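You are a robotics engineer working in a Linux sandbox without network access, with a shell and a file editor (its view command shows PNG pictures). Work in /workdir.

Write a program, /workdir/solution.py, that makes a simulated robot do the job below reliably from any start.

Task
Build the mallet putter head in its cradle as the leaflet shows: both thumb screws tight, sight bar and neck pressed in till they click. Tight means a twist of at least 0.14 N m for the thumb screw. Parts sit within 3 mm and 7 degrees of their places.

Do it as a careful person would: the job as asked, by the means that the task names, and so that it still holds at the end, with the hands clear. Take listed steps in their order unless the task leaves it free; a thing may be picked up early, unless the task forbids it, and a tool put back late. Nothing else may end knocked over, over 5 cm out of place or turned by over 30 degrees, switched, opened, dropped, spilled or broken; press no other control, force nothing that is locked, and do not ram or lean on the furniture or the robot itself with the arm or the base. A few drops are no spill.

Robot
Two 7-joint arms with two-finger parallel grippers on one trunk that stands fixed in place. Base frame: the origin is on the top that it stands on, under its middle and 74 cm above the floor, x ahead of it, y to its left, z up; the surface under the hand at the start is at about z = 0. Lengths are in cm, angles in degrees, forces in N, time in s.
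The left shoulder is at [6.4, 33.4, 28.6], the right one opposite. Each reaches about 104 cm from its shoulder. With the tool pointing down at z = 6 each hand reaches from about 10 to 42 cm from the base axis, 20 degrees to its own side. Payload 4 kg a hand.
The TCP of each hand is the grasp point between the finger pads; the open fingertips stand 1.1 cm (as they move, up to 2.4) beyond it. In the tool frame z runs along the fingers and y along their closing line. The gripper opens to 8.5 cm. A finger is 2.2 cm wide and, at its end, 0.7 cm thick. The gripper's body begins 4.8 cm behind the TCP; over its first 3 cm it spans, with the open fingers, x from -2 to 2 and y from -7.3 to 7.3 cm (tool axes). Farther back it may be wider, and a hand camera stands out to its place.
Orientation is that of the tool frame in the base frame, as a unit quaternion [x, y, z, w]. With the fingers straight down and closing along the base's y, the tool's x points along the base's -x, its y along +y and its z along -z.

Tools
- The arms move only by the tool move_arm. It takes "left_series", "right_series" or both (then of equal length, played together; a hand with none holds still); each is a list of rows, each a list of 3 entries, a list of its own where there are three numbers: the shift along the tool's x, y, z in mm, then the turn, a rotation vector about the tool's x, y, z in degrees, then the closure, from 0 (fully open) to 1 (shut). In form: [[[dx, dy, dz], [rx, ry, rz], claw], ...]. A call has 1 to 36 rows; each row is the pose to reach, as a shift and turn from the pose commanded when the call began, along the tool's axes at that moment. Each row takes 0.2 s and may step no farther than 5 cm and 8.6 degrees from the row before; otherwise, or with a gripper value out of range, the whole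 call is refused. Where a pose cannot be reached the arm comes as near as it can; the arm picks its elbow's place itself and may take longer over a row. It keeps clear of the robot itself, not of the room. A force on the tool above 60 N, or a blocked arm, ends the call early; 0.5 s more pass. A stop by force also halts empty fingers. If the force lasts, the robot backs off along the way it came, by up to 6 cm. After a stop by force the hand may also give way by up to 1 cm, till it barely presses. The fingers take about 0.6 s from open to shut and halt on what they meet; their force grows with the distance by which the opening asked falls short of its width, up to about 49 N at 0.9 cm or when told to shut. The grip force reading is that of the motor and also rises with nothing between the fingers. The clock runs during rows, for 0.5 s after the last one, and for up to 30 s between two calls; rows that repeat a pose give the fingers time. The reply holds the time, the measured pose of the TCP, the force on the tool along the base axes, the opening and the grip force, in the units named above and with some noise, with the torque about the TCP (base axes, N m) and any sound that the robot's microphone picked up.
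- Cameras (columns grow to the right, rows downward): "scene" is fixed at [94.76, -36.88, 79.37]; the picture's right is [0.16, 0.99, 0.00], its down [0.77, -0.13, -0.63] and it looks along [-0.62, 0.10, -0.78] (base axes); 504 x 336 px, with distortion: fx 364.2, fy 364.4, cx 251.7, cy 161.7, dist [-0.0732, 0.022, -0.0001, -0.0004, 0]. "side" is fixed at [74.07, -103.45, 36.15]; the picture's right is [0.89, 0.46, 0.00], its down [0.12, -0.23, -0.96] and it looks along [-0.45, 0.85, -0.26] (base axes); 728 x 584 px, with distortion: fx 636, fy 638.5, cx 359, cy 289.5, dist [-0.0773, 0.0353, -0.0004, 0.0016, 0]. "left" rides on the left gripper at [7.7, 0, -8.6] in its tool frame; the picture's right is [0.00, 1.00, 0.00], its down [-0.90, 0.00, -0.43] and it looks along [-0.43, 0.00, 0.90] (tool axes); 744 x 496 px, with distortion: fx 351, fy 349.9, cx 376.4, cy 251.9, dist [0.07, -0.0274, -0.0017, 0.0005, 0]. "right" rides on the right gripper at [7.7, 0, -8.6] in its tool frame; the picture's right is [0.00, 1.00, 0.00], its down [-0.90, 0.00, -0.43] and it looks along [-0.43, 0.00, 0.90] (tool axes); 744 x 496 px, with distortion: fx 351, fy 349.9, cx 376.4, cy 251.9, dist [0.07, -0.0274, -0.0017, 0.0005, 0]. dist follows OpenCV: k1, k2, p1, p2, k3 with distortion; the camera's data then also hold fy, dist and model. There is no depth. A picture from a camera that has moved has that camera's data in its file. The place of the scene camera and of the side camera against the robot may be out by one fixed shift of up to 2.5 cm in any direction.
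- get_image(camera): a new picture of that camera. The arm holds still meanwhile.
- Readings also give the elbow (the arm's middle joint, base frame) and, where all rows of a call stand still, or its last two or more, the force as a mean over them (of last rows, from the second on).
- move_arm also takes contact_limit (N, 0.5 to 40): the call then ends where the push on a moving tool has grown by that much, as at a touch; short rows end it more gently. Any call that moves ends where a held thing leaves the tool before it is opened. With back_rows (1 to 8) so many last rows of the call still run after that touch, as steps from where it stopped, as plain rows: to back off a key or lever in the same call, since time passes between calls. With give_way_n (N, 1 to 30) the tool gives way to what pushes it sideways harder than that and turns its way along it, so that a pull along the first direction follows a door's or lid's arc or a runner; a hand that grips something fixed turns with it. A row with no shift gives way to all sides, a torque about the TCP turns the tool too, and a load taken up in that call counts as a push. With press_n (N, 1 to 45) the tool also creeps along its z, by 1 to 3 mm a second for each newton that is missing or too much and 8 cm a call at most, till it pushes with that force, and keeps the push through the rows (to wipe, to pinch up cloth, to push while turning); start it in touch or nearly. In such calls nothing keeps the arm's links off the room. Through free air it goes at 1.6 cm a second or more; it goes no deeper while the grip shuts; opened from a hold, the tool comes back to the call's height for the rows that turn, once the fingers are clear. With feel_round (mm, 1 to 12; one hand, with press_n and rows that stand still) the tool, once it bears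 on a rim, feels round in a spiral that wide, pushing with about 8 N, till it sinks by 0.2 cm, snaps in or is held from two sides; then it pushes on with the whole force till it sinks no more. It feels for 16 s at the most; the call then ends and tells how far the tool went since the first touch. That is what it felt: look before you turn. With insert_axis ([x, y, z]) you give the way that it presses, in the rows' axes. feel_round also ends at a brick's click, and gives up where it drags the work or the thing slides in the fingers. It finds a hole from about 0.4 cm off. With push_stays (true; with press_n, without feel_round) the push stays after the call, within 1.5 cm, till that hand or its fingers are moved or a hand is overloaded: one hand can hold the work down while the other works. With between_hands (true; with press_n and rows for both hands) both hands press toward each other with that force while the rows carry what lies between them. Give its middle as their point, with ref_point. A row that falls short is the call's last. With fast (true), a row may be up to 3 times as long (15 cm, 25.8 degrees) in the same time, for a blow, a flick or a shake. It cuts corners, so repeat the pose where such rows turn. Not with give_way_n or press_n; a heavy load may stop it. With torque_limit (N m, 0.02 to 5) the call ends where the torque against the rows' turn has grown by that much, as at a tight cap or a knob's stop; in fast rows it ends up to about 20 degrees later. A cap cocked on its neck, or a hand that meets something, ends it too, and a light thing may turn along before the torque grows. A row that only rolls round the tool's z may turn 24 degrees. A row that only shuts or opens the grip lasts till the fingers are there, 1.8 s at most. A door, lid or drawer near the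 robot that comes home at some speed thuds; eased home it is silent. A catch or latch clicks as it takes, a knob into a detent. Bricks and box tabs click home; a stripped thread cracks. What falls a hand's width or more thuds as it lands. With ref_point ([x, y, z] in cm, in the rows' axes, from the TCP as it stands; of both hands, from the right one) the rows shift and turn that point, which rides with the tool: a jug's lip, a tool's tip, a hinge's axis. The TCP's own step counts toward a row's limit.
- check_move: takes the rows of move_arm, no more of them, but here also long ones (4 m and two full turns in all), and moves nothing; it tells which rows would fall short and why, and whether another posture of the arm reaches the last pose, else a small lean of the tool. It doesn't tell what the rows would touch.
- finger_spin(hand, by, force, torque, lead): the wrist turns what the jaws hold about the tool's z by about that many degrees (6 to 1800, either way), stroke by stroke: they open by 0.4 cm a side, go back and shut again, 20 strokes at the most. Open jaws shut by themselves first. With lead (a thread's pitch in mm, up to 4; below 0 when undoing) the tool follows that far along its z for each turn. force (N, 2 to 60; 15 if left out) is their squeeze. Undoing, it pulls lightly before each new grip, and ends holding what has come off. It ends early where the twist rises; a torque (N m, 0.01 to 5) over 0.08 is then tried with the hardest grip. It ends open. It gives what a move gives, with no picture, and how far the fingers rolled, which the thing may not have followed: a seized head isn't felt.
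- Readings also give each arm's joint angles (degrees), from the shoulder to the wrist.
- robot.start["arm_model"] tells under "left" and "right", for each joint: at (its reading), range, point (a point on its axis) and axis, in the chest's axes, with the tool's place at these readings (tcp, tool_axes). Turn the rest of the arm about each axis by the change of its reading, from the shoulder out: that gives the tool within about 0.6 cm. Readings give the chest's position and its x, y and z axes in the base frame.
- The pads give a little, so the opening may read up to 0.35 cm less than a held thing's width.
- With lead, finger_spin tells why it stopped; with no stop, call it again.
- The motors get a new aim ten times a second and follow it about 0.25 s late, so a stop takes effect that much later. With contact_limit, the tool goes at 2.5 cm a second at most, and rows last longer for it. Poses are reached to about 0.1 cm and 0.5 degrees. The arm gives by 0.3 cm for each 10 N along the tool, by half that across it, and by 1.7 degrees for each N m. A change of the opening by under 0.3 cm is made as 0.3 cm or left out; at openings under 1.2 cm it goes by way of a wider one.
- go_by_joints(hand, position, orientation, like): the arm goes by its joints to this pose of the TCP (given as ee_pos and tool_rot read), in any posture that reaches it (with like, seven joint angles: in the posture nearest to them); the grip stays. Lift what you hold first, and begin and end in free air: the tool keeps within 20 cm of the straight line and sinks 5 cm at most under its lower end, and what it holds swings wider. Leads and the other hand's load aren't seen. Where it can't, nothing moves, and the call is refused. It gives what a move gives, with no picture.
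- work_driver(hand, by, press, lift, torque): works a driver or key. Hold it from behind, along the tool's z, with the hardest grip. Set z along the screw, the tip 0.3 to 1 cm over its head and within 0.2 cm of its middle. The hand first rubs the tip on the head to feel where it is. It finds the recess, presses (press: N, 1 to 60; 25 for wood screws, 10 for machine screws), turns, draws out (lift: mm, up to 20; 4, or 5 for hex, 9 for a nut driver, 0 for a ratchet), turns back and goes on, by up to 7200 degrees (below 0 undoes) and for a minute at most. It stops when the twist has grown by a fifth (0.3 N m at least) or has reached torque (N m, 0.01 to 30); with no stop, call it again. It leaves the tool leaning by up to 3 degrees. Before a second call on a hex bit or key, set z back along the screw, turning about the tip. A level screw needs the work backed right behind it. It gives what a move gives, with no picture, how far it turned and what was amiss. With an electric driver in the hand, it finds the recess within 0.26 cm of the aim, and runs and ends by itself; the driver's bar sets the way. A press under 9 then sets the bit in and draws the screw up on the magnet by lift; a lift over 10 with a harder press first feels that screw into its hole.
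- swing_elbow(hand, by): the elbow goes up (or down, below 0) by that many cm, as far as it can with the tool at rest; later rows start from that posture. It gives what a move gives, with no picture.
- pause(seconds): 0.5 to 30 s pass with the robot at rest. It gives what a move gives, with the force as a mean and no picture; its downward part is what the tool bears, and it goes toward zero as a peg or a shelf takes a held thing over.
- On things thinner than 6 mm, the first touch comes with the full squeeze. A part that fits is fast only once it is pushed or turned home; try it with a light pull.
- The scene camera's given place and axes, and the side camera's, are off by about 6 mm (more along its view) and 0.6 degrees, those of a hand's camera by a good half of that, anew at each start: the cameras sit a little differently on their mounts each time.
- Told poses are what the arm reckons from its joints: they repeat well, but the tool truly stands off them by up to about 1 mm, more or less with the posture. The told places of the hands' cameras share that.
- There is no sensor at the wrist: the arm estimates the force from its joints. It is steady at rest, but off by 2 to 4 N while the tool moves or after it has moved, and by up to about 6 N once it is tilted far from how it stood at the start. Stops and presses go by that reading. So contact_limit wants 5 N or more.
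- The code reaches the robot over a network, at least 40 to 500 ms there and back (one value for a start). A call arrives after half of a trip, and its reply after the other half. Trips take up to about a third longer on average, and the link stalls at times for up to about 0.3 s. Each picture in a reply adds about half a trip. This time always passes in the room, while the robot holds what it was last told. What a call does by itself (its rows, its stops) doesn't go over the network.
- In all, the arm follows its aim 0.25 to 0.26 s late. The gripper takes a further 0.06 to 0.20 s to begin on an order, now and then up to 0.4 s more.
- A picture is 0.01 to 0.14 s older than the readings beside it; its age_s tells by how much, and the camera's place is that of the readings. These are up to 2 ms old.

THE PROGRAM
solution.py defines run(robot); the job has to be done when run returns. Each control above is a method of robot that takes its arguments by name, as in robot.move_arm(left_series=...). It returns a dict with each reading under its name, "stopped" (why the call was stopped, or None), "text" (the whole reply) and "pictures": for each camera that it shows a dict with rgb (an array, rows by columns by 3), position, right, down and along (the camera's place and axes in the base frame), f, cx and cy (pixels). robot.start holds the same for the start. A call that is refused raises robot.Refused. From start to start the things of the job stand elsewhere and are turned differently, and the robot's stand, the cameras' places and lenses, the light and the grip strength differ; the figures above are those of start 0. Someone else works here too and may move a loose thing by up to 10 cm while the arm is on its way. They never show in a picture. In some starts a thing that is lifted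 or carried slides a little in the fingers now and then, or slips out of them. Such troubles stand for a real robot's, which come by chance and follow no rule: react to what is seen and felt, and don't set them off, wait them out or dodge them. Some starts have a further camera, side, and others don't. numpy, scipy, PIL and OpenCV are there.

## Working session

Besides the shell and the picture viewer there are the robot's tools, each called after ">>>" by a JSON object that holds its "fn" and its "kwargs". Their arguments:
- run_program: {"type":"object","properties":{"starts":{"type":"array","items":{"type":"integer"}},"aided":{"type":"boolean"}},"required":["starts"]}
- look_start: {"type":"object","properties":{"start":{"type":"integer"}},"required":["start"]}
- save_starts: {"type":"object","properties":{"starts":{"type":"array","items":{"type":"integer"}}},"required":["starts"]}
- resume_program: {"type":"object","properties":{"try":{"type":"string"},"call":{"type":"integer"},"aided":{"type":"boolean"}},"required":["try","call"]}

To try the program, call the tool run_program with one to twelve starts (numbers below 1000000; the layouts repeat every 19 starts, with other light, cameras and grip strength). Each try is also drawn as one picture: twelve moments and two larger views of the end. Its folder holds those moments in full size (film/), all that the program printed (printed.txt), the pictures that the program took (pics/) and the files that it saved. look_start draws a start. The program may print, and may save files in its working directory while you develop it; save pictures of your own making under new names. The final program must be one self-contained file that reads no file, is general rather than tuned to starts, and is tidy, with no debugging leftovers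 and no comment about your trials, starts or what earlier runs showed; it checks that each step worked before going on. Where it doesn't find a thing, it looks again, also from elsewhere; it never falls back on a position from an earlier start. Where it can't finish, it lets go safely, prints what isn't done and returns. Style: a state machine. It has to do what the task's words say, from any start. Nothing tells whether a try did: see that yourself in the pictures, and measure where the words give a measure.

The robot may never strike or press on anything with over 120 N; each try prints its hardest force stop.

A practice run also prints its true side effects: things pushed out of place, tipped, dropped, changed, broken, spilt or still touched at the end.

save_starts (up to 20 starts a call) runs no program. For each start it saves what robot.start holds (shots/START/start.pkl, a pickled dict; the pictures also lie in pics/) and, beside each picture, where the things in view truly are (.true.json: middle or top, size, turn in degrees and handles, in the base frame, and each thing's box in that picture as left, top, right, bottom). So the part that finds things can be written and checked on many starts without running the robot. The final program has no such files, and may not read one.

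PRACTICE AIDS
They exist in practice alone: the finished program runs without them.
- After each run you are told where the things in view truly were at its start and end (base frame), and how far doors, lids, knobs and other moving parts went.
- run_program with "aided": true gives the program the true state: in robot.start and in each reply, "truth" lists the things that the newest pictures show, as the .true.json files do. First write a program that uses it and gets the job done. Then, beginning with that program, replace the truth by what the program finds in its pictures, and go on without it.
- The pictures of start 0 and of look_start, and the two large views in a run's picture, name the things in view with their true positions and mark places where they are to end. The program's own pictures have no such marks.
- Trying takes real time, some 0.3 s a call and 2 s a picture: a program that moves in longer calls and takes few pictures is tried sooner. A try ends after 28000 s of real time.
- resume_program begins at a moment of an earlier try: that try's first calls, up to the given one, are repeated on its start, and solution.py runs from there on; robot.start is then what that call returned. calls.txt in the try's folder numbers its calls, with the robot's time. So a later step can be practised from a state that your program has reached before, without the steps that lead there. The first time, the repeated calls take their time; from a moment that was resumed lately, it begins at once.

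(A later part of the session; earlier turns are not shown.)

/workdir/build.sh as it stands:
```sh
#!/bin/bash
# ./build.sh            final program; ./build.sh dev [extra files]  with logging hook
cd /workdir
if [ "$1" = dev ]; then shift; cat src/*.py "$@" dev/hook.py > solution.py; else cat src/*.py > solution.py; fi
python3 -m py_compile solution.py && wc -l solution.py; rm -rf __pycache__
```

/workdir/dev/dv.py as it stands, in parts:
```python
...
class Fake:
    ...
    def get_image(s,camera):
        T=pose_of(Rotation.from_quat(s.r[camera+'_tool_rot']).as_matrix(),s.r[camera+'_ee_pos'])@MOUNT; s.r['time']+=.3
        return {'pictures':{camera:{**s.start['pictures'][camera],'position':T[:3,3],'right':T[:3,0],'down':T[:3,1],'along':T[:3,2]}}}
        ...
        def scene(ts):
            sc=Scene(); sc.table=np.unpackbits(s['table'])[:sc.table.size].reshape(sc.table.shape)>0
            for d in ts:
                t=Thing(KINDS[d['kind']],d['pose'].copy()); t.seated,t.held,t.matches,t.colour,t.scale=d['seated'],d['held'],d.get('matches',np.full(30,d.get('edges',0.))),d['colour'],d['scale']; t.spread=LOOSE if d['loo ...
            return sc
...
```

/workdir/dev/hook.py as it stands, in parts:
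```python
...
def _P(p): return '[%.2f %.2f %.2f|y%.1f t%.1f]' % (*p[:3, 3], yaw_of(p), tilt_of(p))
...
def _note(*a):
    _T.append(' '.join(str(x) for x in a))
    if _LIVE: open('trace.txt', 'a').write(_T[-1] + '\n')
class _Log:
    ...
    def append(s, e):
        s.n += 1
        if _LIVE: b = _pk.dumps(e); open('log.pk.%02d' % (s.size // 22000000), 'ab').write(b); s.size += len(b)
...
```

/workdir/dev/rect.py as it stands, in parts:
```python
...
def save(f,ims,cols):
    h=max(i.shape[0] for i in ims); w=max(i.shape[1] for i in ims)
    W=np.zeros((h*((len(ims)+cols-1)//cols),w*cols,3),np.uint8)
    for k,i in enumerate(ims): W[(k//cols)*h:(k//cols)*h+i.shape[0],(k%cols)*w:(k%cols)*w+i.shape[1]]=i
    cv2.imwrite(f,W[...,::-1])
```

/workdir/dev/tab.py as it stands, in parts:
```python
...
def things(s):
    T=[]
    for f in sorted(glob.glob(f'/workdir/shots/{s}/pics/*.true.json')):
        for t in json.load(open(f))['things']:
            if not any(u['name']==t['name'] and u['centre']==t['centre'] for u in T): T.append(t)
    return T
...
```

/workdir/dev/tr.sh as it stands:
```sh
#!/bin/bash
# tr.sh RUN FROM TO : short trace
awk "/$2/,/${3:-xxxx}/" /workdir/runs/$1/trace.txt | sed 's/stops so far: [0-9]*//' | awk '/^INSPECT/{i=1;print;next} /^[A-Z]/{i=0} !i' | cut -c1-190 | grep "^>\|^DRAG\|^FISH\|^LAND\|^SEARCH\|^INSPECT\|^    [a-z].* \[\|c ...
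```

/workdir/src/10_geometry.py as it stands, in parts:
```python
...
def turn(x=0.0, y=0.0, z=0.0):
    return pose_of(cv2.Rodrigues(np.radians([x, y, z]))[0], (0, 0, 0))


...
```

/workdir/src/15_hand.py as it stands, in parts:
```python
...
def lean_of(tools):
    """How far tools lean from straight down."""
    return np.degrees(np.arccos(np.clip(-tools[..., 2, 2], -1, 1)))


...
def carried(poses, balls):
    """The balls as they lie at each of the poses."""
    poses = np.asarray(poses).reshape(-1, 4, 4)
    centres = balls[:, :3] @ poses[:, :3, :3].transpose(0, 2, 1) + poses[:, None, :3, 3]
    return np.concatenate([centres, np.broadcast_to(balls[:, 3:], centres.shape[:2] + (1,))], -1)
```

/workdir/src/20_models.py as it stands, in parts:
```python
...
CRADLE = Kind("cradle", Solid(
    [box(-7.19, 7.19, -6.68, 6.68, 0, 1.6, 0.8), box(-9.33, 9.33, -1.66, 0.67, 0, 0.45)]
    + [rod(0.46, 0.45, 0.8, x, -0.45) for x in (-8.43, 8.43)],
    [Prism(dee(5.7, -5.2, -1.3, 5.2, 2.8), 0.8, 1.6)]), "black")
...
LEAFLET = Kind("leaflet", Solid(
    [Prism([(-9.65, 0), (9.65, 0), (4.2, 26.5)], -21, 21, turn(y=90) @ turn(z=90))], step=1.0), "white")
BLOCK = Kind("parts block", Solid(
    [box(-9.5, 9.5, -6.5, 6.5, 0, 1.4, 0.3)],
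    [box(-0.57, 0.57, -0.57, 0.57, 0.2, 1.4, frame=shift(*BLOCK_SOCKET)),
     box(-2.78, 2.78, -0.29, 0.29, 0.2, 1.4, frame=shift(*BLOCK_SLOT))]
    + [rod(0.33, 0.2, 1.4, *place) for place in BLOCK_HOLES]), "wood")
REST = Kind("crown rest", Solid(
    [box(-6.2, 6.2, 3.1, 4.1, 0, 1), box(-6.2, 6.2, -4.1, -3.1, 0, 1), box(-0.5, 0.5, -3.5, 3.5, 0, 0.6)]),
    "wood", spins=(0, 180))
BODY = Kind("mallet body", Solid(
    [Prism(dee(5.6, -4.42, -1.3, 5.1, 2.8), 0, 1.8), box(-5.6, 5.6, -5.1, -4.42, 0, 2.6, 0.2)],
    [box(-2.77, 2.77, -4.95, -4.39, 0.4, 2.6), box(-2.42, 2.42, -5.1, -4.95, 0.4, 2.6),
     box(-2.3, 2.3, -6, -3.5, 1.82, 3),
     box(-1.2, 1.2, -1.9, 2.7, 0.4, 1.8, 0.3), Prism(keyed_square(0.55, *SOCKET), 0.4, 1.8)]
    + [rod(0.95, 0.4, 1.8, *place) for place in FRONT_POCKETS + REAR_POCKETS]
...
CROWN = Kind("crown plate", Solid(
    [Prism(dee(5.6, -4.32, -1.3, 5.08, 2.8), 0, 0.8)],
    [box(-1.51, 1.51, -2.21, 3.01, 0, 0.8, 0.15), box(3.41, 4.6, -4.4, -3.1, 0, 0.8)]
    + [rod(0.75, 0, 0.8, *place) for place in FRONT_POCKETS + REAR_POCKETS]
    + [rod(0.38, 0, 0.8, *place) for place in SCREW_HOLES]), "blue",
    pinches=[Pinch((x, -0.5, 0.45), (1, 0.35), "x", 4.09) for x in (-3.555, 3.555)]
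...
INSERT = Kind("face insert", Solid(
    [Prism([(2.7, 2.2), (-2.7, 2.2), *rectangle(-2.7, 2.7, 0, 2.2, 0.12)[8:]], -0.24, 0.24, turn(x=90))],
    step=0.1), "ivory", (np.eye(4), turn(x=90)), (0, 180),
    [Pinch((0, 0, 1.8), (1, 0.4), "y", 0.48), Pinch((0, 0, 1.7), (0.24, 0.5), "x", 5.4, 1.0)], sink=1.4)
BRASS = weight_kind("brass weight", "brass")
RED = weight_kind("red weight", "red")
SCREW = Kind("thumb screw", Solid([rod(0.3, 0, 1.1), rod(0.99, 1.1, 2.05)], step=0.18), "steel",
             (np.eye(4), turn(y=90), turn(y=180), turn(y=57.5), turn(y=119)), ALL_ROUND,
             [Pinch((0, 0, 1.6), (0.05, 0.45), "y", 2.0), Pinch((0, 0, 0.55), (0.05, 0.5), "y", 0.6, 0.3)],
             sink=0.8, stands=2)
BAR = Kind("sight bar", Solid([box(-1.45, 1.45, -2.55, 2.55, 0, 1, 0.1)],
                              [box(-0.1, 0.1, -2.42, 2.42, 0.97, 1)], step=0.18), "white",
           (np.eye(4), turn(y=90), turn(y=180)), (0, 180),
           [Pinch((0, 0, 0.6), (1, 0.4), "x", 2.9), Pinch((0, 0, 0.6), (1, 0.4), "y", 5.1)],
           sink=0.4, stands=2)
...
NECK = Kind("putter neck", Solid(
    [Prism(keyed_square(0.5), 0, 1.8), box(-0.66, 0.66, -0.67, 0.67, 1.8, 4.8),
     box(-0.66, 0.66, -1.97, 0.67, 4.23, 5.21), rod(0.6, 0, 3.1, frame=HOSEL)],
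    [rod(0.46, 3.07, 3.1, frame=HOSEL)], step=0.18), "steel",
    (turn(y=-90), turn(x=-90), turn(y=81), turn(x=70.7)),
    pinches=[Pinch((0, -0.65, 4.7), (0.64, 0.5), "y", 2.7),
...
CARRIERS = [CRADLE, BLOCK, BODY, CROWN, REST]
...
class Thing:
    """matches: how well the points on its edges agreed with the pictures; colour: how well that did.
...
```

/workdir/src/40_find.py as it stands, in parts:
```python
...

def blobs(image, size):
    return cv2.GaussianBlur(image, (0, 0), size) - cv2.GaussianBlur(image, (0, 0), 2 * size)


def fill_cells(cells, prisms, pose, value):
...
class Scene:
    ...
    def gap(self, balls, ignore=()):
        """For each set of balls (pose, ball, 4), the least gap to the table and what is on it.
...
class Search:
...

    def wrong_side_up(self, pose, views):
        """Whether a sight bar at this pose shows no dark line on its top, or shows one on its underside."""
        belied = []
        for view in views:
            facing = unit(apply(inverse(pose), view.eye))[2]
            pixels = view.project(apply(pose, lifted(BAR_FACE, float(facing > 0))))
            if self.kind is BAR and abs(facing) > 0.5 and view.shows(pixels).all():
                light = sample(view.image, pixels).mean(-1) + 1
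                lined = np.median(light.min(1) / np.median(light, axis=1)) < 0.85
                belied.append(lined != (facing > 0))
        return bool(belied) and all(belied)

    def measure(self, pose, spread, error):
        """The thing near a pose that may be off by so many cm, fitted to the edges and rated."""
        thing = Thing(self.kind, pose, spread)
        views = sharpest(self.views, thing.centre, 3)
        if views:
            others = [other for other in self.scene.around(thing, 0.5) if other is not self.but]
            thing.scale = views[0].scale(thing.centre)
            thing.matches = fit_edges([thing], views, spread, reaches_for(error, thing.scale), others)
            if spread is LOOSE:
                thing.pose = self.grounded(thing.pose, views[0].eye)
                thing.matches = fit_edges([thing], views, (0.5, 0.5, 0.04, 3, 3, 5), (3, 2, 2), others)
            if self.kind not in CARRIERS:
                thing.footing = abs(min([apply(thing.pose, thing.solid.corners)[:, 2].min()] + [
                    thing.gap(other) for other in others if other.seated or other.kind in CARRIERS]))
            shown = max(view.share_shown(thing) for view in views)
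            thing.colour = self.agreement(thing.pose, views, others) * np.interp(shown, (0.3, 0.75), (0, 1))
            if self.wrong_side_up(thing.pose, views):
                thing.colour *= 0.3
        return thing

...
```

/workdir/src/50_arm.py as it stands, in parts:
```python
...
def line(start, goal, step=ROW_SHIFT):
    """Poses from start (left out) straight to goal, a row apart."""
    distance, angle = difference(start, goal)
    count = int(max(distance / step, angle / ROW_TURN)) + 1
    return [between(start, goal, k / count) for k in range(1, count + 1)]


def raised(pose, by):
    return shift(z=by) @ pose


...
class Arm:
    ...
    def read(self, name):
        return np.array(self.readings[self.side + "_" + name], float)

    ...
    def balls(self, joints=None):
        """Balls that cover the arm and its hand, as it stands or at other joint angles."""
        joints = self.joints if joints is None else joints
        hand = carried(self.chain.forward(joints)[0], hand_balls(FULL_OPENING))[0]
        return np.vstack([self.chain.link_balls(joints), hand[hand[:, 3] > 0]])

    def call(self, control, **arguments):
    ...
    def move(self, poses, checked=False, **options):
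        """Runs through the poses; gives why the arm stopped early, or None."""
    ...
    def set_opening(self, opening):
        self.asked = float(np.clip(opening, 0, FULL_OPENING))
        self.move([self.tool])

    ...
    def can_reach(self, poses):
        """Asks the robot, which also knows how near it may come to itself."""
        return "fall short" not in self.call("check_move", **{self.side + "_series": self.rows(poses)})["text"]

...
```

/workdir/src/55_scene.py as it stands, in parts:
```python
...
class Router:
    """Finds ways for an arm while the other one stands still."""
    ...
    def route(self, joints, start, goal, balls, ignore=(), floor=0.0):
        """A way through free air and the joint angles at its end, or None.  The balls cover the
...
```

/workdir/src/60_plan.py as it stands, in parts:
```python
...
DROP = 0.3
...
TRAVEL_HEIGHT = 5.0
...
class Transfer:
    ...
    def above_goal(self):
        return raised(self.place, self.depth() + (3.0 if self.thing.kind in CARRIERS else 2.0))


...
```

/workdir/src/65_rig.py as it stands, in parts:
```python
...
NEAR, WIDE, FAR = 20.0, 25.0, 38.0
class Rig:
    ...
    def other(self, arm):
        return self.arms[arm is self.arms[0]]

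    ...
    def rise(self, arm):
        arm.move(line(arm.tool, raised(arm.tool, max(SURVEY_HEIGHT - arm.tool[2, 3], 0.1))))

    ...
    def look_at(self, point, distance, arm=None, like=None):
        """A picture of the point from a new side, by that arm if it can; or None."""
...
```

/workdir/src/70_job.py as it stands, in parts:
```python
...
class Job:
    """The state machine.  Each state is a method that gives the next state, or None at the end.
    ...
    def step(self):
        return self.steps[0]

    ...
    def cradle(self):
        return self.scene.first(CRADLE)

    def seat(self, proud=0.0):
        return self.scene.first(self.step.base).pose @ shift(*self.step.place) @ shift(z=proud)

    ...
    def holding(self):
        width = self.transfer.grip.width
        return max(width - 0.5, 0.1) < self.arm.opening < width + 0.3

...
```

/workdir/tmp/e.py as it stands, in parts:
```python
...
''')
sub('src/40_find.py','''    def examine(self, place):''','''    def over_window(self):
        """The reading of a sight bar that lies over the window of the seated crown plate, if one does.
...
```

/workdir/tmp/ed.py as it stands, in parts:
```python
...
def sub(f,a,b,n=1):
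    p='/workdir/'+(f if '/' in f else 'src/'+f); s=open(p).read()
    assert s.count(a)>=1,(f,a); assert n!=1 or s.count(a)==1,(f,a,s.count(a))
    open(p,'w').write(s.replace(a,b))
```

```bash
cd /workdir; python3 - <<'E'
import sys; sys.path.insert(0,'tmp')
from ed import sub
sub('src/40_find.py','if self.kind is BAR and abs(facing) > 0.5','if abs(facing) > 0.5')
sub('src/40_find.py','axis=1)) < 0.85','axis=1)) < 0.82')
sub('src/40_find.py','if self.wrong_side_up(thing.pose, views):','if self.kind is BAR and wrong_side_up(thing.pose, views):')
s=open('src/40_find.py').read()
i=s.index('    def wrong_side_up'); j=s.index('    def measure(')
body=s[i:j]; s=s[:i]+s[j:]
body='\n'.join(l[4:] for l in body.rstrip().split('\n')).replace('(self, pose, views)','(pose, views)')
s=s.replace('def blobs(image, size):',body+'\n\n\ndef blobs(image, size):')
open('src/40_find.py','w').write(s)
E
cat > dev/late.py <<'E'

# ---- dev only: resumes with the first steps taken as done ----
_LEFT=2
_survey=Job.survey
def survey(self):
    for a in self.rig.arms: a.set_opening(8.5); self.rig.rise(a)
    for a in self.rig.arms: a.robot.start.setdefault('pictures',{})[a.side]=a.robot.get_image(camera=a.side)['pictures'][a.side]
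    s=_survey(self); sc=self.scene
    sc.things=[t for t in sc.things if t.kind in [CRADLE,LEAFLET,BLOCK,REST]+[st.kind for st in self.steps[-_LEFT:]]]
    while len(self.steps)>_LEFT:
        t=Thing(self.step.kind,self.seat()); t.seated=True; sc.things.append(t); self.steps.pop(0)
    return s
Job.survey=survey
E
sed -n 18,45p src/40_find.py; ./build.sh dev dev/late.py
```

```text
         CROWN: [shift(z=2.2) @ turn(*lean) for lean in ((5, 0), (-5, 0), (0, 4), (0, -4))]}
BAR_FACE = np.stack(np.meshgrid(np.linspace(-0.8, 0.8, 33), np.linspace(-1.8, 1.8, 7)), -1)
LEANS = {BAR: ((0, 25), (0, -25), (15, 0), (-15, 0)), INSERT: ((0, 18), (0, -18))}


def sharpest(views, point, count):
    """The views that show a point largest."""
    views = [view for view in views if view.shows(view.project(point))]
    return sorted(views, key=lambda view: np.linalg.norm(view.eye - point))[:count]


def wrong_side_up(pose, views):
    """Whether a sight bar at this pose shows no dark line on its top, or shows one on its underside."""
    belied = []
    for view in views:
        facing = unit(apply(inverse(pose), view.eye))[2]
        pixels = view.project(apply(pose, lifted(BAR_FACE, float(facing > 0))))
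        if abs(facing) > 0.5 and view.shows(pixels).all():
            light = sample(view.image, pixels).mean(-1) + 1
            lined = np.median(light.min(1) / np.median(light, axis=1)) < 0.82
            belied.append(lined != (facing > 0))
    return bool(belied) and all(belied)


def blobs(image, size):
    return cv2.GaussianBlur(image, (0, 0), size) - cv2.GaussianBlur(image, (0, 0), 2 * size)


2862 solution.py
```

>>> {"fn": "resume_program", "kwargs": {"try": "037_start135", "call": 487}}

```text
start 135: the program ran to its end; ended at 1185 s after 228 calls; force stops 0; side effects: none; picture: runs/038_start135/film.png
truly, at the start (base frame, cm): mallet body middle [14.5, -12.7, 1.3], turned -121.0 degrees; face insert middle [32.4, -42.1, 1.3], turned -87.0 degrees; brass weight middle [27.8, -10.2, 1.1], turned 24.0 degrees; brass weight middle [18.7, -43.5, 1.1], turned 75.0 degrees; red weight middle [36.7, -30.0, 1.1], turned 86.0 degrees; red weight middle [18.6, -25.7, 1.1], turned -71.0 degrees; crown plate middle [34.1, 24.1, 1.0], turned 151.0 degrees; thumb screw middle [36.6, -33.9, 1.0], turned -1.0 degrees; thumb screw middle [38.5, -9.8, 1.0], turned 149.0 degrees; sight bar middle [26.7, -25.2, 2.1], turned 11.0 degrees; putter neck middle [40.0, -21.3, 1.1], turned 139.0 degrees; crown rest middle [32.9, 14.5, 0.5], turned -90.0 degrees; leaflet middle [56.4, -22.6, 13.3], turned -95.0 degrees; parts block middle [28.6, -47.2, 0.7], turned -87.0 degrees
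truly, at the end (base frame, cm): mallet body middle [30.5, -20.1, 2.1], turned -90.0 degrees; face insert middle [25.8, -20.1, 2.3], turned 90.0 degrees; brass weight middle [28.8, -16.0, 2.3], turned -9.0 degrees; brass weight middle [28.7, -24.2, 2.3], turned 115.0 degrees; red weight middle [33.3, -23.2, 2.3], turned 87.0 degrees; red weight middle [33.3, -17.0, 2.3], turned -76.0 degrees; crown plate middle [30.9, -20.0, 3.0], turned -91.0 degrees; thumb screw middle [31.0, -23.4, 3.3], turned -16.0 degrees; thumb screw middle [31.0, -16.8, 3.3], turned 142.0 degrees; sight bar middle [30.9, -20.1, 3.1], turned -91.0 degrees; putter neck middle [26.1, -24.4, 5.6], turned -90.0 degrees; parts block middle [28.6, -47.2, 0.7], turned -87.0 degrees; leaflet middle [56.4, -22.6, 13.3], turned -95.0 degrees
3 setbacks: the sight bar slipped out of the fingers | the putter neck slipped out of the fingers | the putter neck is not in its seat 
 The putter head is built.
calls 228 peak MB 325
```

```bash
cd /workdir; dev/tr.sh 038_start135 "^INSPECT" "xxxx" | head -40; python3 -c "
from PIL import Image
Image.open('runs/038_start135/film.png').crop((0,600,1280,1000)).save('tmp/x.png')"; cat dev/v1.py | cut -c1-200
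```

```text
INSPECT t=815
 sight bar [29.87 -0.81 0.99|y-121.5 t180.0] 0.60/0.95 s18 
 left w5.1 seat=False cost n2 pick [ 39. -21. 2. -44. 8. -100.] place [ 44. -23. 3. -42. 17. 68.] [30.35 -0.60 1.45|y-135.0 t90.0]
>> the sight bar slipped out of the fingers
SEARCH t=900
 sight bar [24.60 -9.65 -0.01|y52.1 t0.0] 0.91/0.92 s17 
 left w5.1 seat=True cost n1 pick [ 43. -56. 3. -14. -5. -72.] place [ 51. -61. 6. -7. -13. -29.] [30.91 -20.00 2.90|y-89.9 t0.0]
>> Done: sight bar pressed in
 putter neck [40.26 -25.23 0.65|y150.6 t90.0] 0.79/0.90 s17 
 right w1.2 seat=True cost n1 pick [ 47. 41. 3. -20. 22. 42.] place [ 28. -46. 10. 42. 43. 136.] [26.79 -23.91 1.71|y-90.1 t0.1]
>> the putter neck slipped out of the fingers
>> the putter neck is not in its seat
 putter neck [19.73 -18.68 0.48|y75.1 t81.0] 0.63/0.89 s17 
 left w1.4 seat=False cost n2 pick [ 48. -71. 3. -3. -5. -33.] place [ 40. -56. 3. 1. -6. 11.] [32.77 -4.64 0.49|y135.0 t81.0]
 putter neck [32.73 -4.58 0.49|y135.3 t81.0] 0.63/0.91 s17 
 right w2.7 seat=True cost n1 pick [ 50. 83. 2. -40. 31. -128.] place [ 33. 52. 8. -18. 24. 38.] [26.85 -23.90 1.65|y-90.4 t0.1]
>> Done: neck pressed in
>> The putter head is built.
"""python3 dev/v1.py RUN:call ... -> tmp/x.png: pictures with the hidden mask dimmed (RUN:call:x,y,z:half zooms)"""
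import sys; sys.path.insert(0,'/workdir/dev')
from dv import *
ims=[]; cache={}
for a in sys.argv[1:]:
    run,call,*rest=a.split(':')
    if run not in cache: cache[run]={v.call:v for v in replay_views(run)}
    v=cache[run][int(call)]
    if rest:
        h=int(rest[1]) if len(rest)>1 else 60
        im=overlay(v,[],[float(x) for x in rest[0].split(',')],h,180/h)
    else:
        im=v.rgb.copy(); im[~v.clear]=im[~v.clear]//2+np.array([60,0,0],np.uint8); cv2.putText(im,v.name,(2,12),0,.42,(255,255,0))
    ims.append(im)
save('tmp/x.png',ims,2 if ims[0].shape[1]>400 else 4)
```

```bash
cd /workdir; awk '/^PLAN/,/^LOST/' runs/038_start135/trace.txt | cut -c1-230 | head -48
```

```text
PLAN t=866
    left w5.1 seat=False cost n2 pick [  39.  -21.    2.  -44.    8. -100.] place [ 44. -23.   3. -42.  17.  68.] [30.35 -0.60 1.45|y-135.0 t90.0]
APPROACH t=866
   #35 pic
PICK t=882
   #36 move_arm {'contact_limit': 15} z4.11 F [-1.1, 2.1, 0.1] o 7.11  
   #37 move_arm {'contact_limit': 10} z2.42 F [-0.3, 0.7, 0.6] o 7.11  
   #42 pic
   fit fit sight bar 0.88 (+0.02 -0.00 +0.03|+0.2 +1.7 -0.1)
CARRY t=892
   #47 move_arm {} z7.50 F [-1.4, 0.3, -1.6] o 0.0 STOP stopped in row 5 (left hand): the held thing left the tool; the commanded pose is now the measured one
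LOST t=898
PLAN t=911
    left w5.1 seat=True cost n1 pick [ 43. -56.   3. -14.  -5. -72.] place [ 51. -61.   6.  -7. -13. -29.] [30.91 -20.00 2.90|y-89.9 t0.0]
APPROACH t=911
   #63 pic
PICK t=916
   #64 move_arm {'contact_limit': 15} z4.89 F [-0.2, 0.7, 1.0] o 6.19  
   #65 move_arm {'contact_limit': 10} z2.80 F [-0.2, -0.5, 0.8] o 6.19  
   #67 pic
   fit fit sight bar 0.86 (-0.01 -0.00 +0.03|+0.1 -1.0 -0.2)
CARRY t=924
ALIGN t=928
   #72 pic
   follow n202 firm 218.5 slid 220.1 (-0.00 -0.00 +0.00|+0.0 +0.0 +0.0)
   fit anchor cradle 0.77 (-0.02 +0.00 -0.02|+0.0 +0.0 +0.1)
   fit anchor mallet body 0.79 (+0.00 -0.01 -0.00|+0.0 -0.0 -0.0)
    place z 5.71
LOWER t=928
   #73 move_arm {'contact_limit': 10} z6.54 F [-0.8, 0.6, -0.1] o 5.07  
   #77 move_arm {'contact_limit': 8} z5.69 F [-0.1, -0.3, 1.0] o 5.07  
RELEASE t=934
CHECK t=937
   #82 pic
   fit anchor cradle 0.79 (+0.02 +0.00 +0.02|+0.0 +0.0 -0.1)
   fit anchor mallet body 0.83 (+0.00 -0.01 -0.00|-0.0 -0.0 +0.1)
   seat sight bar 0.98/0.40 (-0.05 -0.03 +0.13|-0.0 -0.1 +0.0)
   seat sight bar 0.96/0.41 (+0.00 -0.03 -0.16|+0.0 -0.1 -0.0)
   bears 0.98
FASTEN t=938
   #85 pic
   fit anchor cradle 0.69 (-0.02 +0.03 +0.02|+0.0 -0.0 -0.1)
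   fit anchor mallet body 0.71 (+0.00 +0.00 -0.00|-0.0 -0.0 +0.0)
    target z 5.94
PRESS t=941
   #86 move_arm {'contact_limit': 10} z6.97 F [0.8, -0.2, 2.0] o 0.0  
   #90 move_arm {'contact_limit': 8} z6.12 F [-0.9, 1.1, 4.6] o 0.0  
   #91 move_arm {'press_n': 45} z5.96 F [-8.7, 15.3, 44.8] o 0.0  heard: snap
```

```bash
cd /workdir; cat > dev/stress4.py <<'E'

# ---- dev only: lets go of parts while the hand is moving, small ones with a tilt ----
_carry=Job.carry; _seen=set(); _rng=[]
def carry(self):
    arm,tr=self.arm,self.transfer; kind=self.part.kind
    if not _rng: _rng.append(np.random.default_rng(int(np.asarray(arm.robot.start['pictures']['left']['rgb']).sum())))
    r=_rng[0]
    if self.step.name not in _seen and self.holding() and kind is self.step.kind:
        _seen.add(self.step.name)
        if r.random()<{BODY:.5,CROWN:.7,INSERT:.7,BRASS:.35,RED:.35,SCREW:.55,BAR:1,NECK:.8}[kind]:
            way=Router(self.scene,arm,self.rig.other(arm).balls()).route(arm.joints,arm.tool,tr.above_goal(),tr.balls(),[self.part],TRAVEL_HEIGHT)
            if way:
                arm.parked=False; poses=way[0][:1+int(r.random()**.7*len(way[0]))]; stopped=arm.move(poses[:-3],checked=True); poses=poses[-3:]
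                if kind not in CARRIERS and r.random()<(.7 if kind is BAR else .35) and lean_of(arm.tool)<25:
                    tilted=line(arm.tool,raised(arm.tool,3)@turn(y=r.choice([-50,-35,35,50])))
                    if self.scene.gap(carried(tilted,tr.balls()),[self.part]).min()>1 and arm.can_reach(tilted): poses=tilted
                if not stopped:
                    rows=arm.rows(line(arm.tool,poses[0])+poses[1:])
                    for row in rows[-2:]: row[2]=1-min(tr.grip.width+1.5,8.5)/8.5
                    arm.call('move_arm',**{arm.side+'_series':rows})
                    _note('>> STRESS DROP',kind.name,_P(arm.tool)); arm.set_opening(tr.grip.width+1.5); arm.set_opening(0.0)
    return _carry(self)
Job.carry=carry
_loc=Job.locate
def locate(self):
    s=_loc(self)
    for u in self.rig.arms[0].robot.truth or []:
        if u['name']==self.part.kind.name and 'centre' in u and np.linalg.norm(self.part.centre-u['centre'])<4: _note('    true [',u['centre'],'tilt',u.get('tilt'),'err',(self.part.centre-u['centre']).round(2))
    return s
Job.locate=locate
_fin=Job.finish
def finish(self):
    self.rig.look_at(self.cradle.centre,WIDE)
    _note('>> TILTS',[(u['name'],u.get('tilt')) for u in self.rig.arms[0].robot.truth or [] if (u.get('tilt') or 0)>2])
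    return _fin(self)
Job.finish=finish
E
./build.sh dev dev/stress4.py; df -h /workdir | tail -1
```

```text
2885 solution.py
/dev/vda        252G   11G   71G  13% /
```

>>> {"fn": "run_program", "kwargs": {"starts": [61,62,63,64,65,66,67,68,69], "aided": true}}

```text
start 61: the program ran to its end; ended at 1506 s after 993 calls; force stops 0; side effects: none; picture: runs/039_start61/film.png
truly, at the start (base frame, cm): mallet body middle [13.7, -17.8, 1.3], turned -96.0 degrees; face insert middle [54.1, -32.4, 1.3], turned -54.0 degrees; brass weight middle [25.0, -5.7, 1.1], turned 156.0 degrees; brass weight middle [65.8, -35.8, 1.1], turned 149.0 degrees; red weight middle [51.4, -53.4, 1.1], turned -162.0 degrees; red weight middle [40.1, -40.1, 1.1], turned -14.0 degrees; crown plate middle [14.6, 14.5, 1.1], turned 99.0 degrees; thumb screw middle [31.6, -9.1, 1.0], turned 106.0 degrees; thumb screw middle [28.8, -25.9, 1.0], turned -66.0 degrees; sight bar middle [33.8, -37.7, 0.5], turned -31.0 degrees; putter neck middle [21.2, -29.4, 1.1], turned 25.0 degrees; leaflet middle [51.8, -2.8, 13.3], turned -49.0 degrees; parts block middle [53.9, -38.8, 0.7], turned -54.0 degrees; crown rest middle [13.0, 5.2, 0.5], turned -45.0 degrees
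truly, at the end (base frame, cm): mallet body middle [35.8, -20.9, 2.1], turned -45.0 degrees; face insert middle [32.4, -24.3, 2.3], turned -45.0 degrees; brass weight middle [37.4, -25.1, 2.3], turned 154.0 degrees; brass weight middle [31.6, -19.3, 2.3], turned 145.0 degrees; red weight middle [39.9, -21.1, 2.3], turned 53.0 degrees; red weight middle [35.5, -16.8, 2.3], turned -11.0 degrees; crown plate middle [36.0, -20.7, 3.0], turned -45.0 degrees; thumb screw middle [38.5, -22.9, 3.3], turned -55.0 degrees; thumb screw middle [33.8, -18.2, 3.3], turned -73.0 degrees; sight bar middle [36.1, -20.7, 3.1], turned -44.0 degrees; putter neck middle [35.8, -27.1, 5.6], turned -45.0 degrees; ferrules carton middle [33.2, 40.3, 2.8], turned -48.0 degrees; leaflet middle [51.8, -2.8, 13.3], turned -49.0 degrees; crown rest middle [13.0, 5.2, 0.5], turned -45.0 degrees; parts block middle [53.9, -38.8, 0.7], turned -54.0 degrees; lead tape carton middle [21.9, 50.2, 2.8], turned -41.0 degrees
14 setbacks: the mallet body slipped out of the fingers | the face insert slipped out of the fingers | the jaws have shut to 0.00 cm, but not on the brass weight a | the brass weight is not where it was seen | the red weight slipped out of the fingers | the red weight slipped out of the fingers 
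 The putter head is built.
calls 993 peak MB 426

start 62: the program ran to its end; ended at 1702 s after 995 calls; force stops 0; side effects: none; picture: runs/039_start62/film.png
truly, at the start (base frame, cm): mallet body middle [17.1, -4.3, 1.3], turned 57.0 degrees; face insert middle [46.0, -26.6, 1.3], turned -39.0 degrees; brass weight middle [53.6, -21.4, 1.1], turned 22.0 degrees; brass weight middle [55.6, -26.5, 1.1], turned -95.0 degrees; red weight middle [44.2, -46.6, 1.1], turned 21.0 degrees; red weight middle [42.6, -14.6, 1.1], turned 121.0 degrees; crown plate middle [0.4, 19.1, 1.2], turned 0.0 degrees; thumb screw middle [30.0, -1.7, 1.0], turned 70.0 degrees; thumb screw middle [39.7, -22.3, 1.0], turned 130.0 degrees; sight bar middle [29.3, -38.3, 0.5], turned -157.0 degrees; putter neck middle [53.1, -33.6, 4.3], turned -39.0 degrees; leaflet middle [41.5, 6.4, 13.3], turned -43.0 degrees; parts block middle [47.4, -32.9, 0.7], turned -39.0 degrees
truly, at the end (base frame, cm): mallet body middle [28.6, -13.8, 2.1], turned -45.0 degrees; face insert middle [25.3, -17.2, 2.3], turned -45.0 degrees; brass weight middle [30.3, -18.0, 2.3], turned 15.0 degrees; brass weight middle [24.4, -12.3, 2.3], turned -94.0 degrees; red weight middle [28.3, -9.7, 2.3], turned 20.0 degrees; red weight middle [32.8, -14.0, 2.3], turned 125.0 degrees; crown plate middle [28.8, -13.6, 3.0], turned -44.0 degrees; thumb screw middle [31.3, -15.8, 3.3], turned 122.0 degrees; thumb screw middle [26.6, -11.1, 3.3], turned -152.0 degrees; sight bar middle [28.9, -13.5, 3.1], turned 136.0 degrees; putter neck middle [28.7, -20.0, 5.6], turned -45.0 degrees; leaflet middle [41.5, 6.4, 13.3], turned -43.0 degrees; ferrules carton middle [26.2, 47.4, 2.8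], turned -48.0 degrees; parts block middle [47.4, -32.9, 0.7], turned -39.0 degrees; crown rest middle [6.6, 16.4, 0.5], turned -83.0 degrees
15 setbacks: the face insert slipped out of the fingers | the face insert is not in its seat | no grip found for the face insert | no grip found for the face insert | the face insert is not where it was seen | no grip found for the face insert 
 The putter head is built.
calls 995 peak MB 387

start 63: the program ran to its end; ended at 1303 s after 816 calls; force stops 0; side effects: none; picture: runs/039_start63/film.png
truly, at the start (base frame, cm): mallet body middle [27.5, 10.0, 1.3], turned -168.0 degrees; face insert middle [38.3, -31.2, 1.3], turned -97.0 degrees; brass weight middle [29.3, -8.2, 1.9], turned 24.0 degrees; brass weight middle [20.3, -25.0, 1.1], turned 6.0 degrees; red weight middle [17.1, -40.2, 1.1], turned 177.0 degrees; red weight middle [42.2, -12.5, 1.1], turned 53.0 degrees; crown plate middle [23.6, 38.1, 0.4], turned -27.0 degrees; thumb screw middle [25.6, -22.3, 1.0], turned -10.0 degrees; thumb screw middle [39.6, -1.5, 1.0], turned 166.0 degrees; sight bar middle [21.3, -7.3, 0.5], turned -169.0 degrees; putter neck middle [20.8, -18.3, 1.1], turned -25.0 degrees; leaflet middle [57.6, -2.6, 13.3], turned -98.0 degrees; parts block middle [33.7, -35.7, 0.7], turned -97.0 degrees; crown rest middle [32.9, 24.5, 0.5], turned -90.0 degrees; ferrules carton middle [72.0, 35.0, 2.8], turned -93.0 degrees; masking tape middle [70.0, -53.0, 1.3], turned -90.0 degrees
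truly, at the end (base frame, cm): mallet body middle [30.5, -10.0, 2.1], turned -90.0 degrees; face insert middle [25.8, -10.1, 2.3], turned -90.0 degrees; brass weight middle [28.7, -14.2, 2.3], turned 18.0 degrees; brass weight middle [28.6, -6.0, 2.3], turned 18.0 degrees; red weight middle [33.3, -6.9, 2.3], turned 180.0 degrees; red weight middle [33.3, -13.1, 2.3], turned 56.0 degrees; crown plate middle [30.8, -10.1, 3.0], turned -89.0 degrees; thumb screw middle [31.0, -6.7, 3.3], turned -12.0 degrees; thumb screw middle [31.0, -13.3, 3.3], turned 117.0 degrees; sight bar middle [30.9, -10.0, 3.1], turned 91.0 degrees; putter neck middle [26.2, -14.5, 5.6], turned -89.0 degrees; parts block middle [33.5, -35.6, 0.7], turned -98.0 degrees; crown rest middle [32.9, 24.5, 0.5], turned -90.0 degrees
9 setbacks: the fingers met something on their way down | the brass weight is not where it was seen | the mallet body slipped out of the fingers | the face insert slipped out of the fingers | the thumb screw slipped out of the fingers | the thumb screw is not in its seat 
 The putter head is built.
calls 816 peak MB 342

start 64: the program ran to its end; ended at 2209 s after 1097 calls; force stops 0; side effects: none; picture: runs/039_start64/film.png
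truly, at the start (base frame, cm): mallet body middle [12.8, -16.7, 1.3], turned -54.0 degrees; face insert middle [35.1, -50.9, 1.3], turned -91.0 degrees; brass weight middle [24.9, -31.5, 2.7], turned -99.0 degrees; brass weight middle [25.3, -27.7, 2.7], turned 99.0 degrees; red weight middle [41.2, -52.1, 1.1], turned 48.0 degrees; red weight middle [30.6, -27.7, 1.9], turned 47.0 degrees; crown plate middle [32.3, 8.2, 1.1], turned 148.0 degrees; thumb screw middle [13.5, -34.5, 1.0], turned 96.0 degrees; thumb screw middle [19.9, -34.6, 1.0], turned 76.0 degrees; sight bar middle [17.8, -50.6, 0.5], turned 141.0 degrees; putter neck middle [39.1, -38.2, 1.1], turned 121.0 degrees; crown rest middle [27.6, 0.9, 0.5], turned -107.0 degrees; leaflet middle [58.2, -21.1, 13.3], turned -78.0 degrees; parts block middle [31.0, -55.8, 0.7], turned -91.0 degrees; masking tape middle [70.0, -73.0, 1.3], turned -90.0 degrees; ferrules carton middle [72.0, 15.0, 2.8], turned -93.0 degrees
truly, at the end (base frame, cm): mallet body middle [30.5, -29.9, 2.1], turned -90.0 degrees; face insert middle [25.8, -29.9, 2.3], turned -90.0 degrees; brass weight middle [28.7, -25.8, 2.3], turned -103.0 degrees; brass weight middle [28.6, -34.0, 2.3], turned 78.0 degrees; red weight middle [33.3, -26.9, 2.3], turned 144.0 degrees; red weight middle [33.2, -33.1, 2.3], turned 44.0 degrees; crown plate middle [30.8, -29.9, 3.0], turned -91.0 degrees; thumb screw middle [31.0, -33.2, 3.3], turned -171.0 degrees; thumb screw middle [31.0, -26.6, 3.3], turned 83.0 degrees; sight bar middle [30.9, -29.9, 3.1], turned -90.0 degrees; putter neck middle [26.1, -34.3, 5.6], turned -90.0 degrees; parts block middle [31.0, -55.8, 0.7], turned -91.0 degrees
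13 setbacks: the mallet body slipped out of the fingers | the jaws have shut to 0.00 cm, but not on the brass weight a | the brass weight is not where it was seen | the brass weight slipped out of the fingers | the brass weight is not in its seat | the red weight slipped out of the fingers 
 The putter head is built.
calls 1097 peak MB 376

start 65: the program ran to its end; ended at 2040 s after 1042 calls; force stops 0; side effects: none; picture: runs/039_start65/film.png
truly, at the start (base frame, cm): mallet body middle [20.5, 10.5, 1.3], turned -79.0 degrees; face insert middle [32.3, -30.2, 1.3], turned -91.0 degrees; brass weight middle [19.9, -1.7, 1.1], turned 109.0 degrees; brass weight middle [22.4, -18.1, 0.9], turned -118.0 degrees; red weight middle [22.4, -13.8, 0.9], turned 176.0 degrees; red weight middle [21.3, -8.6, 0.9], turned 68.0 degrees; crown plate middle [34.6, 22.8, 1.2], turned 73.0 degrees; thumb screw middle [32.3, 1.8, 1.0], turned -88.0 degrees; thumb screw middle [9.0, -25.9, 1.0], turned 41.0 degrees; sight bar middle [15.4, -21.7, 0.5], turned -143.0 degrees; putter neck middle [43.1, -27.7, 1.1], turned 136.0 degrees; leaflet middle [58.5, -11.8, 13.3], turned -84.0 degrees; parts block middle [28.2, -35.2, 0.7], turned -91.0 degrees; crown rest middle [39.5, 21.1, 0.5], turned -108.0 degrees; ferrules carton middle [72.0, 35.0, 2.8], turned -93.0 degrees; masking tape middle [70.0, -53.0, 1.3], turned -90.0 degrees
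truly, at the end (base frame, cm): mallet body middle [30.5, -10.0, 2.1], turned -90.0 degrees; face insert middle [25.7, -10.0, 2.3], turned -90.0 degrees; brass weight middle [28.6, -5.9, 2.3], turned 105.0 degrees; brass weight middle [28.7, -14.1, 2.3], turned 47.0 degrees; red weight middle [33.3, -13.1, 2.3], turned -166.0 degrees; red weight middle [33.3, -7.0, 2.3], turned -95.0 degrees; crown plate middle [30.8, -10.1, 3.0], turned -90.0 degrees; thumb screw middle [31.0, -6.7, 3.3], turned 151.0 degrees; thumb screw middle [30.9, -13.3, 3.3], turned 33.0 degrees; sight bar middle [30.9, -10.0, 3.1], turned -90.0 degrees; putter neck middle [26.1, -14.4, 5.6], turned -91.0 degrees; parts block middle [28.2, -35.2, 0.7], turned -91.0 degrees; crown rest middle [39.5, 21.0, 0.5], turned -108.0 degrees
8 setbacks: the face insert slipped out of the fingers | the face insert slipped out of the fingers | the red weight slipped out of the fingers | the crown plate slipped out of the fingers | the crown plate is not in its seat | the thumb screw slipped out of the fingers 
 The putter head is built.
calls 1042 peak MB 377

start 66: the program ran to its end; ended at 1415 s after 881 calls; force stops 0; side effects: none; picture: runs/039_start66/film.png
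truly, at the start (base frame, cm): mallet body middle [31.0, 17.1, 1.3], turned 132.0 degrees; face insert middle [34.0, -18.0, 1.3], turned -90.0 degrees; brass weight middle [22.5, 3.3, 1.1], turned -5.0 degrees; brass weight middle [27.2, -2.5, 1.9], turned -49.0 degrees; red weight middle [16.9, -27.8, 1.1], turned -134.0 degrees; red weight middle [29.9, -8.7, 1.9], turned 33.0 degrees; crown plate middle [26.2, 42.3, 1.0], turned 15.0 degrees; thumb screw middle [44.2, -23.6, 1.0], turned -141.0 degrees; thumb screw middle [38.8, -9.0, 1.0], turned 20.0 degrees; sight bar middle [25.8, -28.6, 1.9], turned 0.0 degrees; putter neck middle [13.4, -18.4, 1.1], turned -25.0 degrees; leaflet middle [58.2, 8.4, 13.3], turned -81.0 degrees; parts block middle [30.0, -23.0, 0.7], turned -90.0 degrees; crown rest middle [33.0, 34.5, 0.5], turned -90.0 degrees
truly, at the end (base frame, cm): mallet body middle [30.6, 0.0, 2.1], turned -89.0 degrees; face insert middle [25.9, -0.1, 2.3], turned -89.0 degrees; brass weight middle [28.8, 4.0, 2.3], turned -14.0 degrees; brass weight middle [28.9, -4.2, 2.3], turned -53.0 degrees; red weight middle [33.4, -3.1, 2.3], turned -134.0 degrees; red weight middle [33.3, 3.1, 2.3], turned 32.0 degrees; crown plate middle [31.0, 0.0, 3.0], turned -90.0 degrees; thumb screw middle [31.1, -3.3, 3.3], turned 32.0 degrees; thumb screw middle [31.0, 3.3, 3.3], turned 9.0 degrees; sight bar middle [31.0, 0.0, 3.1], turned -90.0 degrees; putter neck middle [26.3, -4.5, 5.6], turned -90.0 degrees; crown rest middle [33.0, 34.5, 0.5], turned -90.0 degrees; parts block middle [30.0, -23.0, 0.7], turned -90.0 degrees; mug middle [58.0, -63.0, 4.8], turned -50.0 degrees
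11 setbacks: the mallet body slipped out of the fingers | the face insert slipped out of the fingers | the brass weight slipped out of the fingers | the brass weight is not in its seat | the brass weight slipped out of the fingers | the crown plate slipped out of the fingers 
 The putter head is built.
calls 881 peak MB 365

start 67: the program ran to its end; ended at 1550 s after 947 calls; force stops 0; side effects: none; picture: runs/039_start67/film.png
truly, at the start (base frame, cm): mallet body middle [14.7, 9.0, 1.3], turned 44.0 degrees; face insert middle [34.2, -31.9, 1.3], turned -89.0 degrees; brass weight middle [17.2, -36.5, 1.1], turned -38.0 degrees; brass weight middle [28.1, -16.5, 2.7], turned -95.0 degrees; red weight middle [40.2, -44.1, 1.1], turned 80.0 degrees; red weight middle [39.9, -36.3, 1.1], turned -180.0 degrees; crown plate middle [47.7, 17.6, 0.4], turned -62.0 degrees; thumb screw middle [34.6, -20.6, 1.0], turned -74.0 degrees; thumb screw middle [19.0, -8.7, 1.0], turned -66.0 degrees; sight bar middle [40.3, -5.6, 0.5], turned -147.0 degrees; putter neck middle [9.7, -19.8, 1.1], turned -106.0 degrees; leaflet middle [56.6, -21.8, 13.3], turned -97.0 degrees; parts block middle [30.2, -37.0, 0.7], turned -89.0 degrees; mug middle [58.0, -73.0, 4.8], turned -50.0 degrees; masking tape middle [70.0, -53.0, 1.3], turned -90.0 degrees; shaft shims carton middle [72.0, -70.0, 2.8], turned -95.0 degrees
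truly, at the end (base frame, cm): mallet body middle [30.5, -10.1, 2.1], turned -89.0 degrees; face insert middle [25.8, -10.1, 2.3], turned -89.0 degrees; brass weight middle [28.7, -5.9, 2.3], turned -68.0 degrees; brass weight middle [28.8, -14.1, 2.3], turned -56.0 degrees; red weight middle [33.3, -13.1, 2.3], turned -79.0 degrees; red weight middle [33.3, -6.9, 2.3], turned 172.0 degrees; crown plate middle [30.9, -10.0, 3.0], turned -90.0 degrees; thumb screw middle [31.0, -13.4, 3.3], turned 47.0 degrees; thumb screw middle [31.0, -6.8, 3.3], turned -74.0 degrees; sight bar middle [30.9, -10.0, 3.1], turned -90.0 degrees; putter neck middle [26.2, -14.5, 5.6], turned -90.0 degrees; crown rest middle [32.9, 24.5, 0.5], turned -90.0 degrees
10 setbacks: the brass weight slipped out of the fingers | the brass weight is not in its seat | the red weight slipped out of the fingers | the crown plate slipped out of the fingers | the crown plate is not in its seat | the thumb screw slipped out of the fingers 
 The putter head is built.
calls 947 peak MB 435

start 68: the program ran to its end; ended at 1321 s after 807 calls; force stops 0; side effects: none; picture: runs/039_start68/film.png
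truly, at the start (base frame, cm): mallet body middle [27.9, -6.9, 1.3], turned 105.0 degrees; face insert middle [51.2, -31.9, 1.3], turned -37.0 degrees; brass weight middle [41.5, -27.4, 1.9], turned 118.0 degrees; brass weight middle [41.4, -45.2, 1.1], turned -26.0 degrees; red weight middle [44.8, -18.7, 1.1], turned -157.0 degrees; red weight middle [24.5, -24.8, 1.1], turned 109.0 degrees; crown plate middle [6.5, -15.5, 0.4], turned 146.0 degrees; thumb screw middle [25.8, -31.6, 1.0], turned 174.0 degrees; thumb screw middle [62.3, -19.7, 1.0], turned 102.0 degrees; sight bar middle [28.1, -39.0, 0.5], turned -138.0 degrees; putter neck middle [40.0, -51.7, 1.1], turned -173.0 degrees; leaflet middle [49.1, 3.8, 13.3], turned -46.0 degrees; parts block middle [52.8, -38.1, 0.7], turned -37.0 degrees
truly, at the end (base frame, cm): mallet body middle [35.7, -21.0, 2.1], turned -45.0 degrees; face insert middle [32.4, -24.3, 2.3], turned -45.0 degrees; brass weight middle [31.6, -19.3, 2.3], turned 112.0 degrees; brass weight middle [37.4, -25.1, 2.3], turned -27.0 degrees; red weight middle [39.9, -21.2, 2.3], turned -162.0 degrees; red weight middle [35.5, -16.7, 2.3], turned 108.0 degrees; crown plate middle [36.0, -20.6, 3.0], turned -46.0 degrees; thumb screw middle [33.8, -18.3, 3.3], turned 166.0 degrees; thumb screw middle [38.4, -22.9, 3.3], turned 91.0 degrees; sight bar middle [36.0, -20.7, 3.1], turned -46.0 degrees; putter neck middle [35.7, -27.1, 5.6], turned -46.0 degrees; leaflet middle [49.1, 3.8, 13.3], turned -46.0 degrees; ferrules carton middle [33.2, 40.3, 2.8], turned -48.0 degrees; crown rest middle [13.0, 5.2, 0.5], turned -45.0 degrees; parts block middle [52.8, -38.1, 0.7], turned -37.0 degrees; lead tape carton middle [21.9, 50.2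, 2.8], turned -41.0 degrees
9 setbacks: the face insert slipped out of the fingers | the red weight slipped out of the fingers | the red weight is not in its seat | the crown plate slipped out of the fingers | the jaws have shut to 0.00 cm, but not on the crown plate as | the crown plate is not where it was seen 
 The putter head is built.
calls 807 peak MB 377

start 69: the program ran to its end; ended at 1964 s after 1247 calls; force stops 0; side effects: none; picture: runs/039_start69/film.png
truly, at the start (base frame, cm): mallet body middle [22.6, -4.7, 1.3], turned -106.0 degrees; face insert middle [40.0, -41.1, 1.3], turned -123.0 degrees; brass weight middle [26.5, -23.2, 1.7], turned 82.0 degrees; brass weight middle [16.0, -31.9, 1.1], turned 3.0 degrees; red weight middle [19.4, -37.8, 1.1], turned 176.0 degrees; red weight middle [32.5, -9.6, 1.1], turned 78.0 degrees; crown plate middle [40.9, 20.1, 1.0], turned 49.0 degrees; thumb screw middle [42.0, -22.2, 1.0], turned 103.0 degrees; thumb screw middle [41.9, -28.4, 1.0], turned -73.0 degrees; sight bar middle [33.9, -16.1, 2.1], turned 48.0 degrees; putter neck middle [15.1, -20.3, 1.1], turned 159.0 degrees; leaflet middle [56.9, -16.6, 13.3], turned -92.0 degrees; parts block middle [34.0, -43.1, 0.7], turned -123.0 degrees; crown rest middle [32.9, 14.5, 0.5], turned -90.0 degrees; masking tape middle [70.0, -63.0, 1.3], turned -90.0 degrees; mug middle [58.0, -83.0, 4.8], turned -50.0 degrees
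truly, at the end (base frame, cm): mallet body middle [30.5, -20.1, 2.1], turned -90.0 degrees; face insert middle [25.8, -20.1, 2.3], turned 90.0 degrees; brass weight middle [28.7, -24.2, 2.3], turned 162.0 degrees; brass weight middle [28.6, -16.0, 2.3], turned 147.0 degrees; red weight middle [33.2, -16.9, 2.3], turned 136.0 degrees; red weight middle [33.3, -23.1, 2.3], turned 82.0 degrees; crown plate middle [30.8, -20.1, 3.0], turned -90.0 degrees; thumb screw middle [31.0, -16.8, 3.3], turned 96.0 degrees; thumb screw middle [31.0, -23.4, 3.3], turned -97.0 degrees; sight bar middle [30.9, -20.1, 3.1], turned 90.0 degrees; putter neck middle [26.2, -24.5, 5.6], turned -90.0 degrees; parts block middle [34.0, -43.1, 0.7], turned -123.0 degrees
17 setbacks: the mallet body slipped out of the fingers | the mallet body is not in its seat | the face insert slipped out of the fingers | the face insert is not in its seat | the face insert slipped out of the fingers | the face insert does not go down to its place 
 The putter head is built.
calls 1247 peak MB 400
```

```bash
cd /workdir; for s in 61 62 63 64 65 66 67 68 69; do echo "== $s $(grep TILTS runs/039_start$s/trace.txt)"; grep "^>> " runs/039_start$s/trace.txt | grep -v "Done\|STRESS\|TILTS\|is built" | sed 's/:.*//' | uniq -c | awk '$1>3' ; awk '/STRESS DROP sight/{f=1} /Done: sight/{f=0} f&&/true \[/' runs/039_start$s/trace.txt | sed 's/.*tilt/tilt/' | cut -c1-12| tr '\n' ' '; echo; done
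```

```text
== 61 >> TILTS []
tilt 0 err [ tilt 0 err [ 
== 62 >> TILTS []
      7 >> face insert into its slot
tilt 90 err  
== 63 >> TILTS []
tilt 0 err [ tilt 0 err [ 
== 64 >> TILTS []
      4 >> brass weight into the right front pocket
tilt 180 err tilt 88 err  
== 65 >> TILTS []
tilt 0 err [ tilt 0 err [ 
== 66 >> TILTS []
tilt 0 err [ 
== 67 >> TILTS []
tilt 89 err  
== 68 >> TILTS []
tilt 0 err [ 
== 69 >> TILTS [('face insert', 180)]
      5 >> face insert into its slot
tilt 0 err [ 
```

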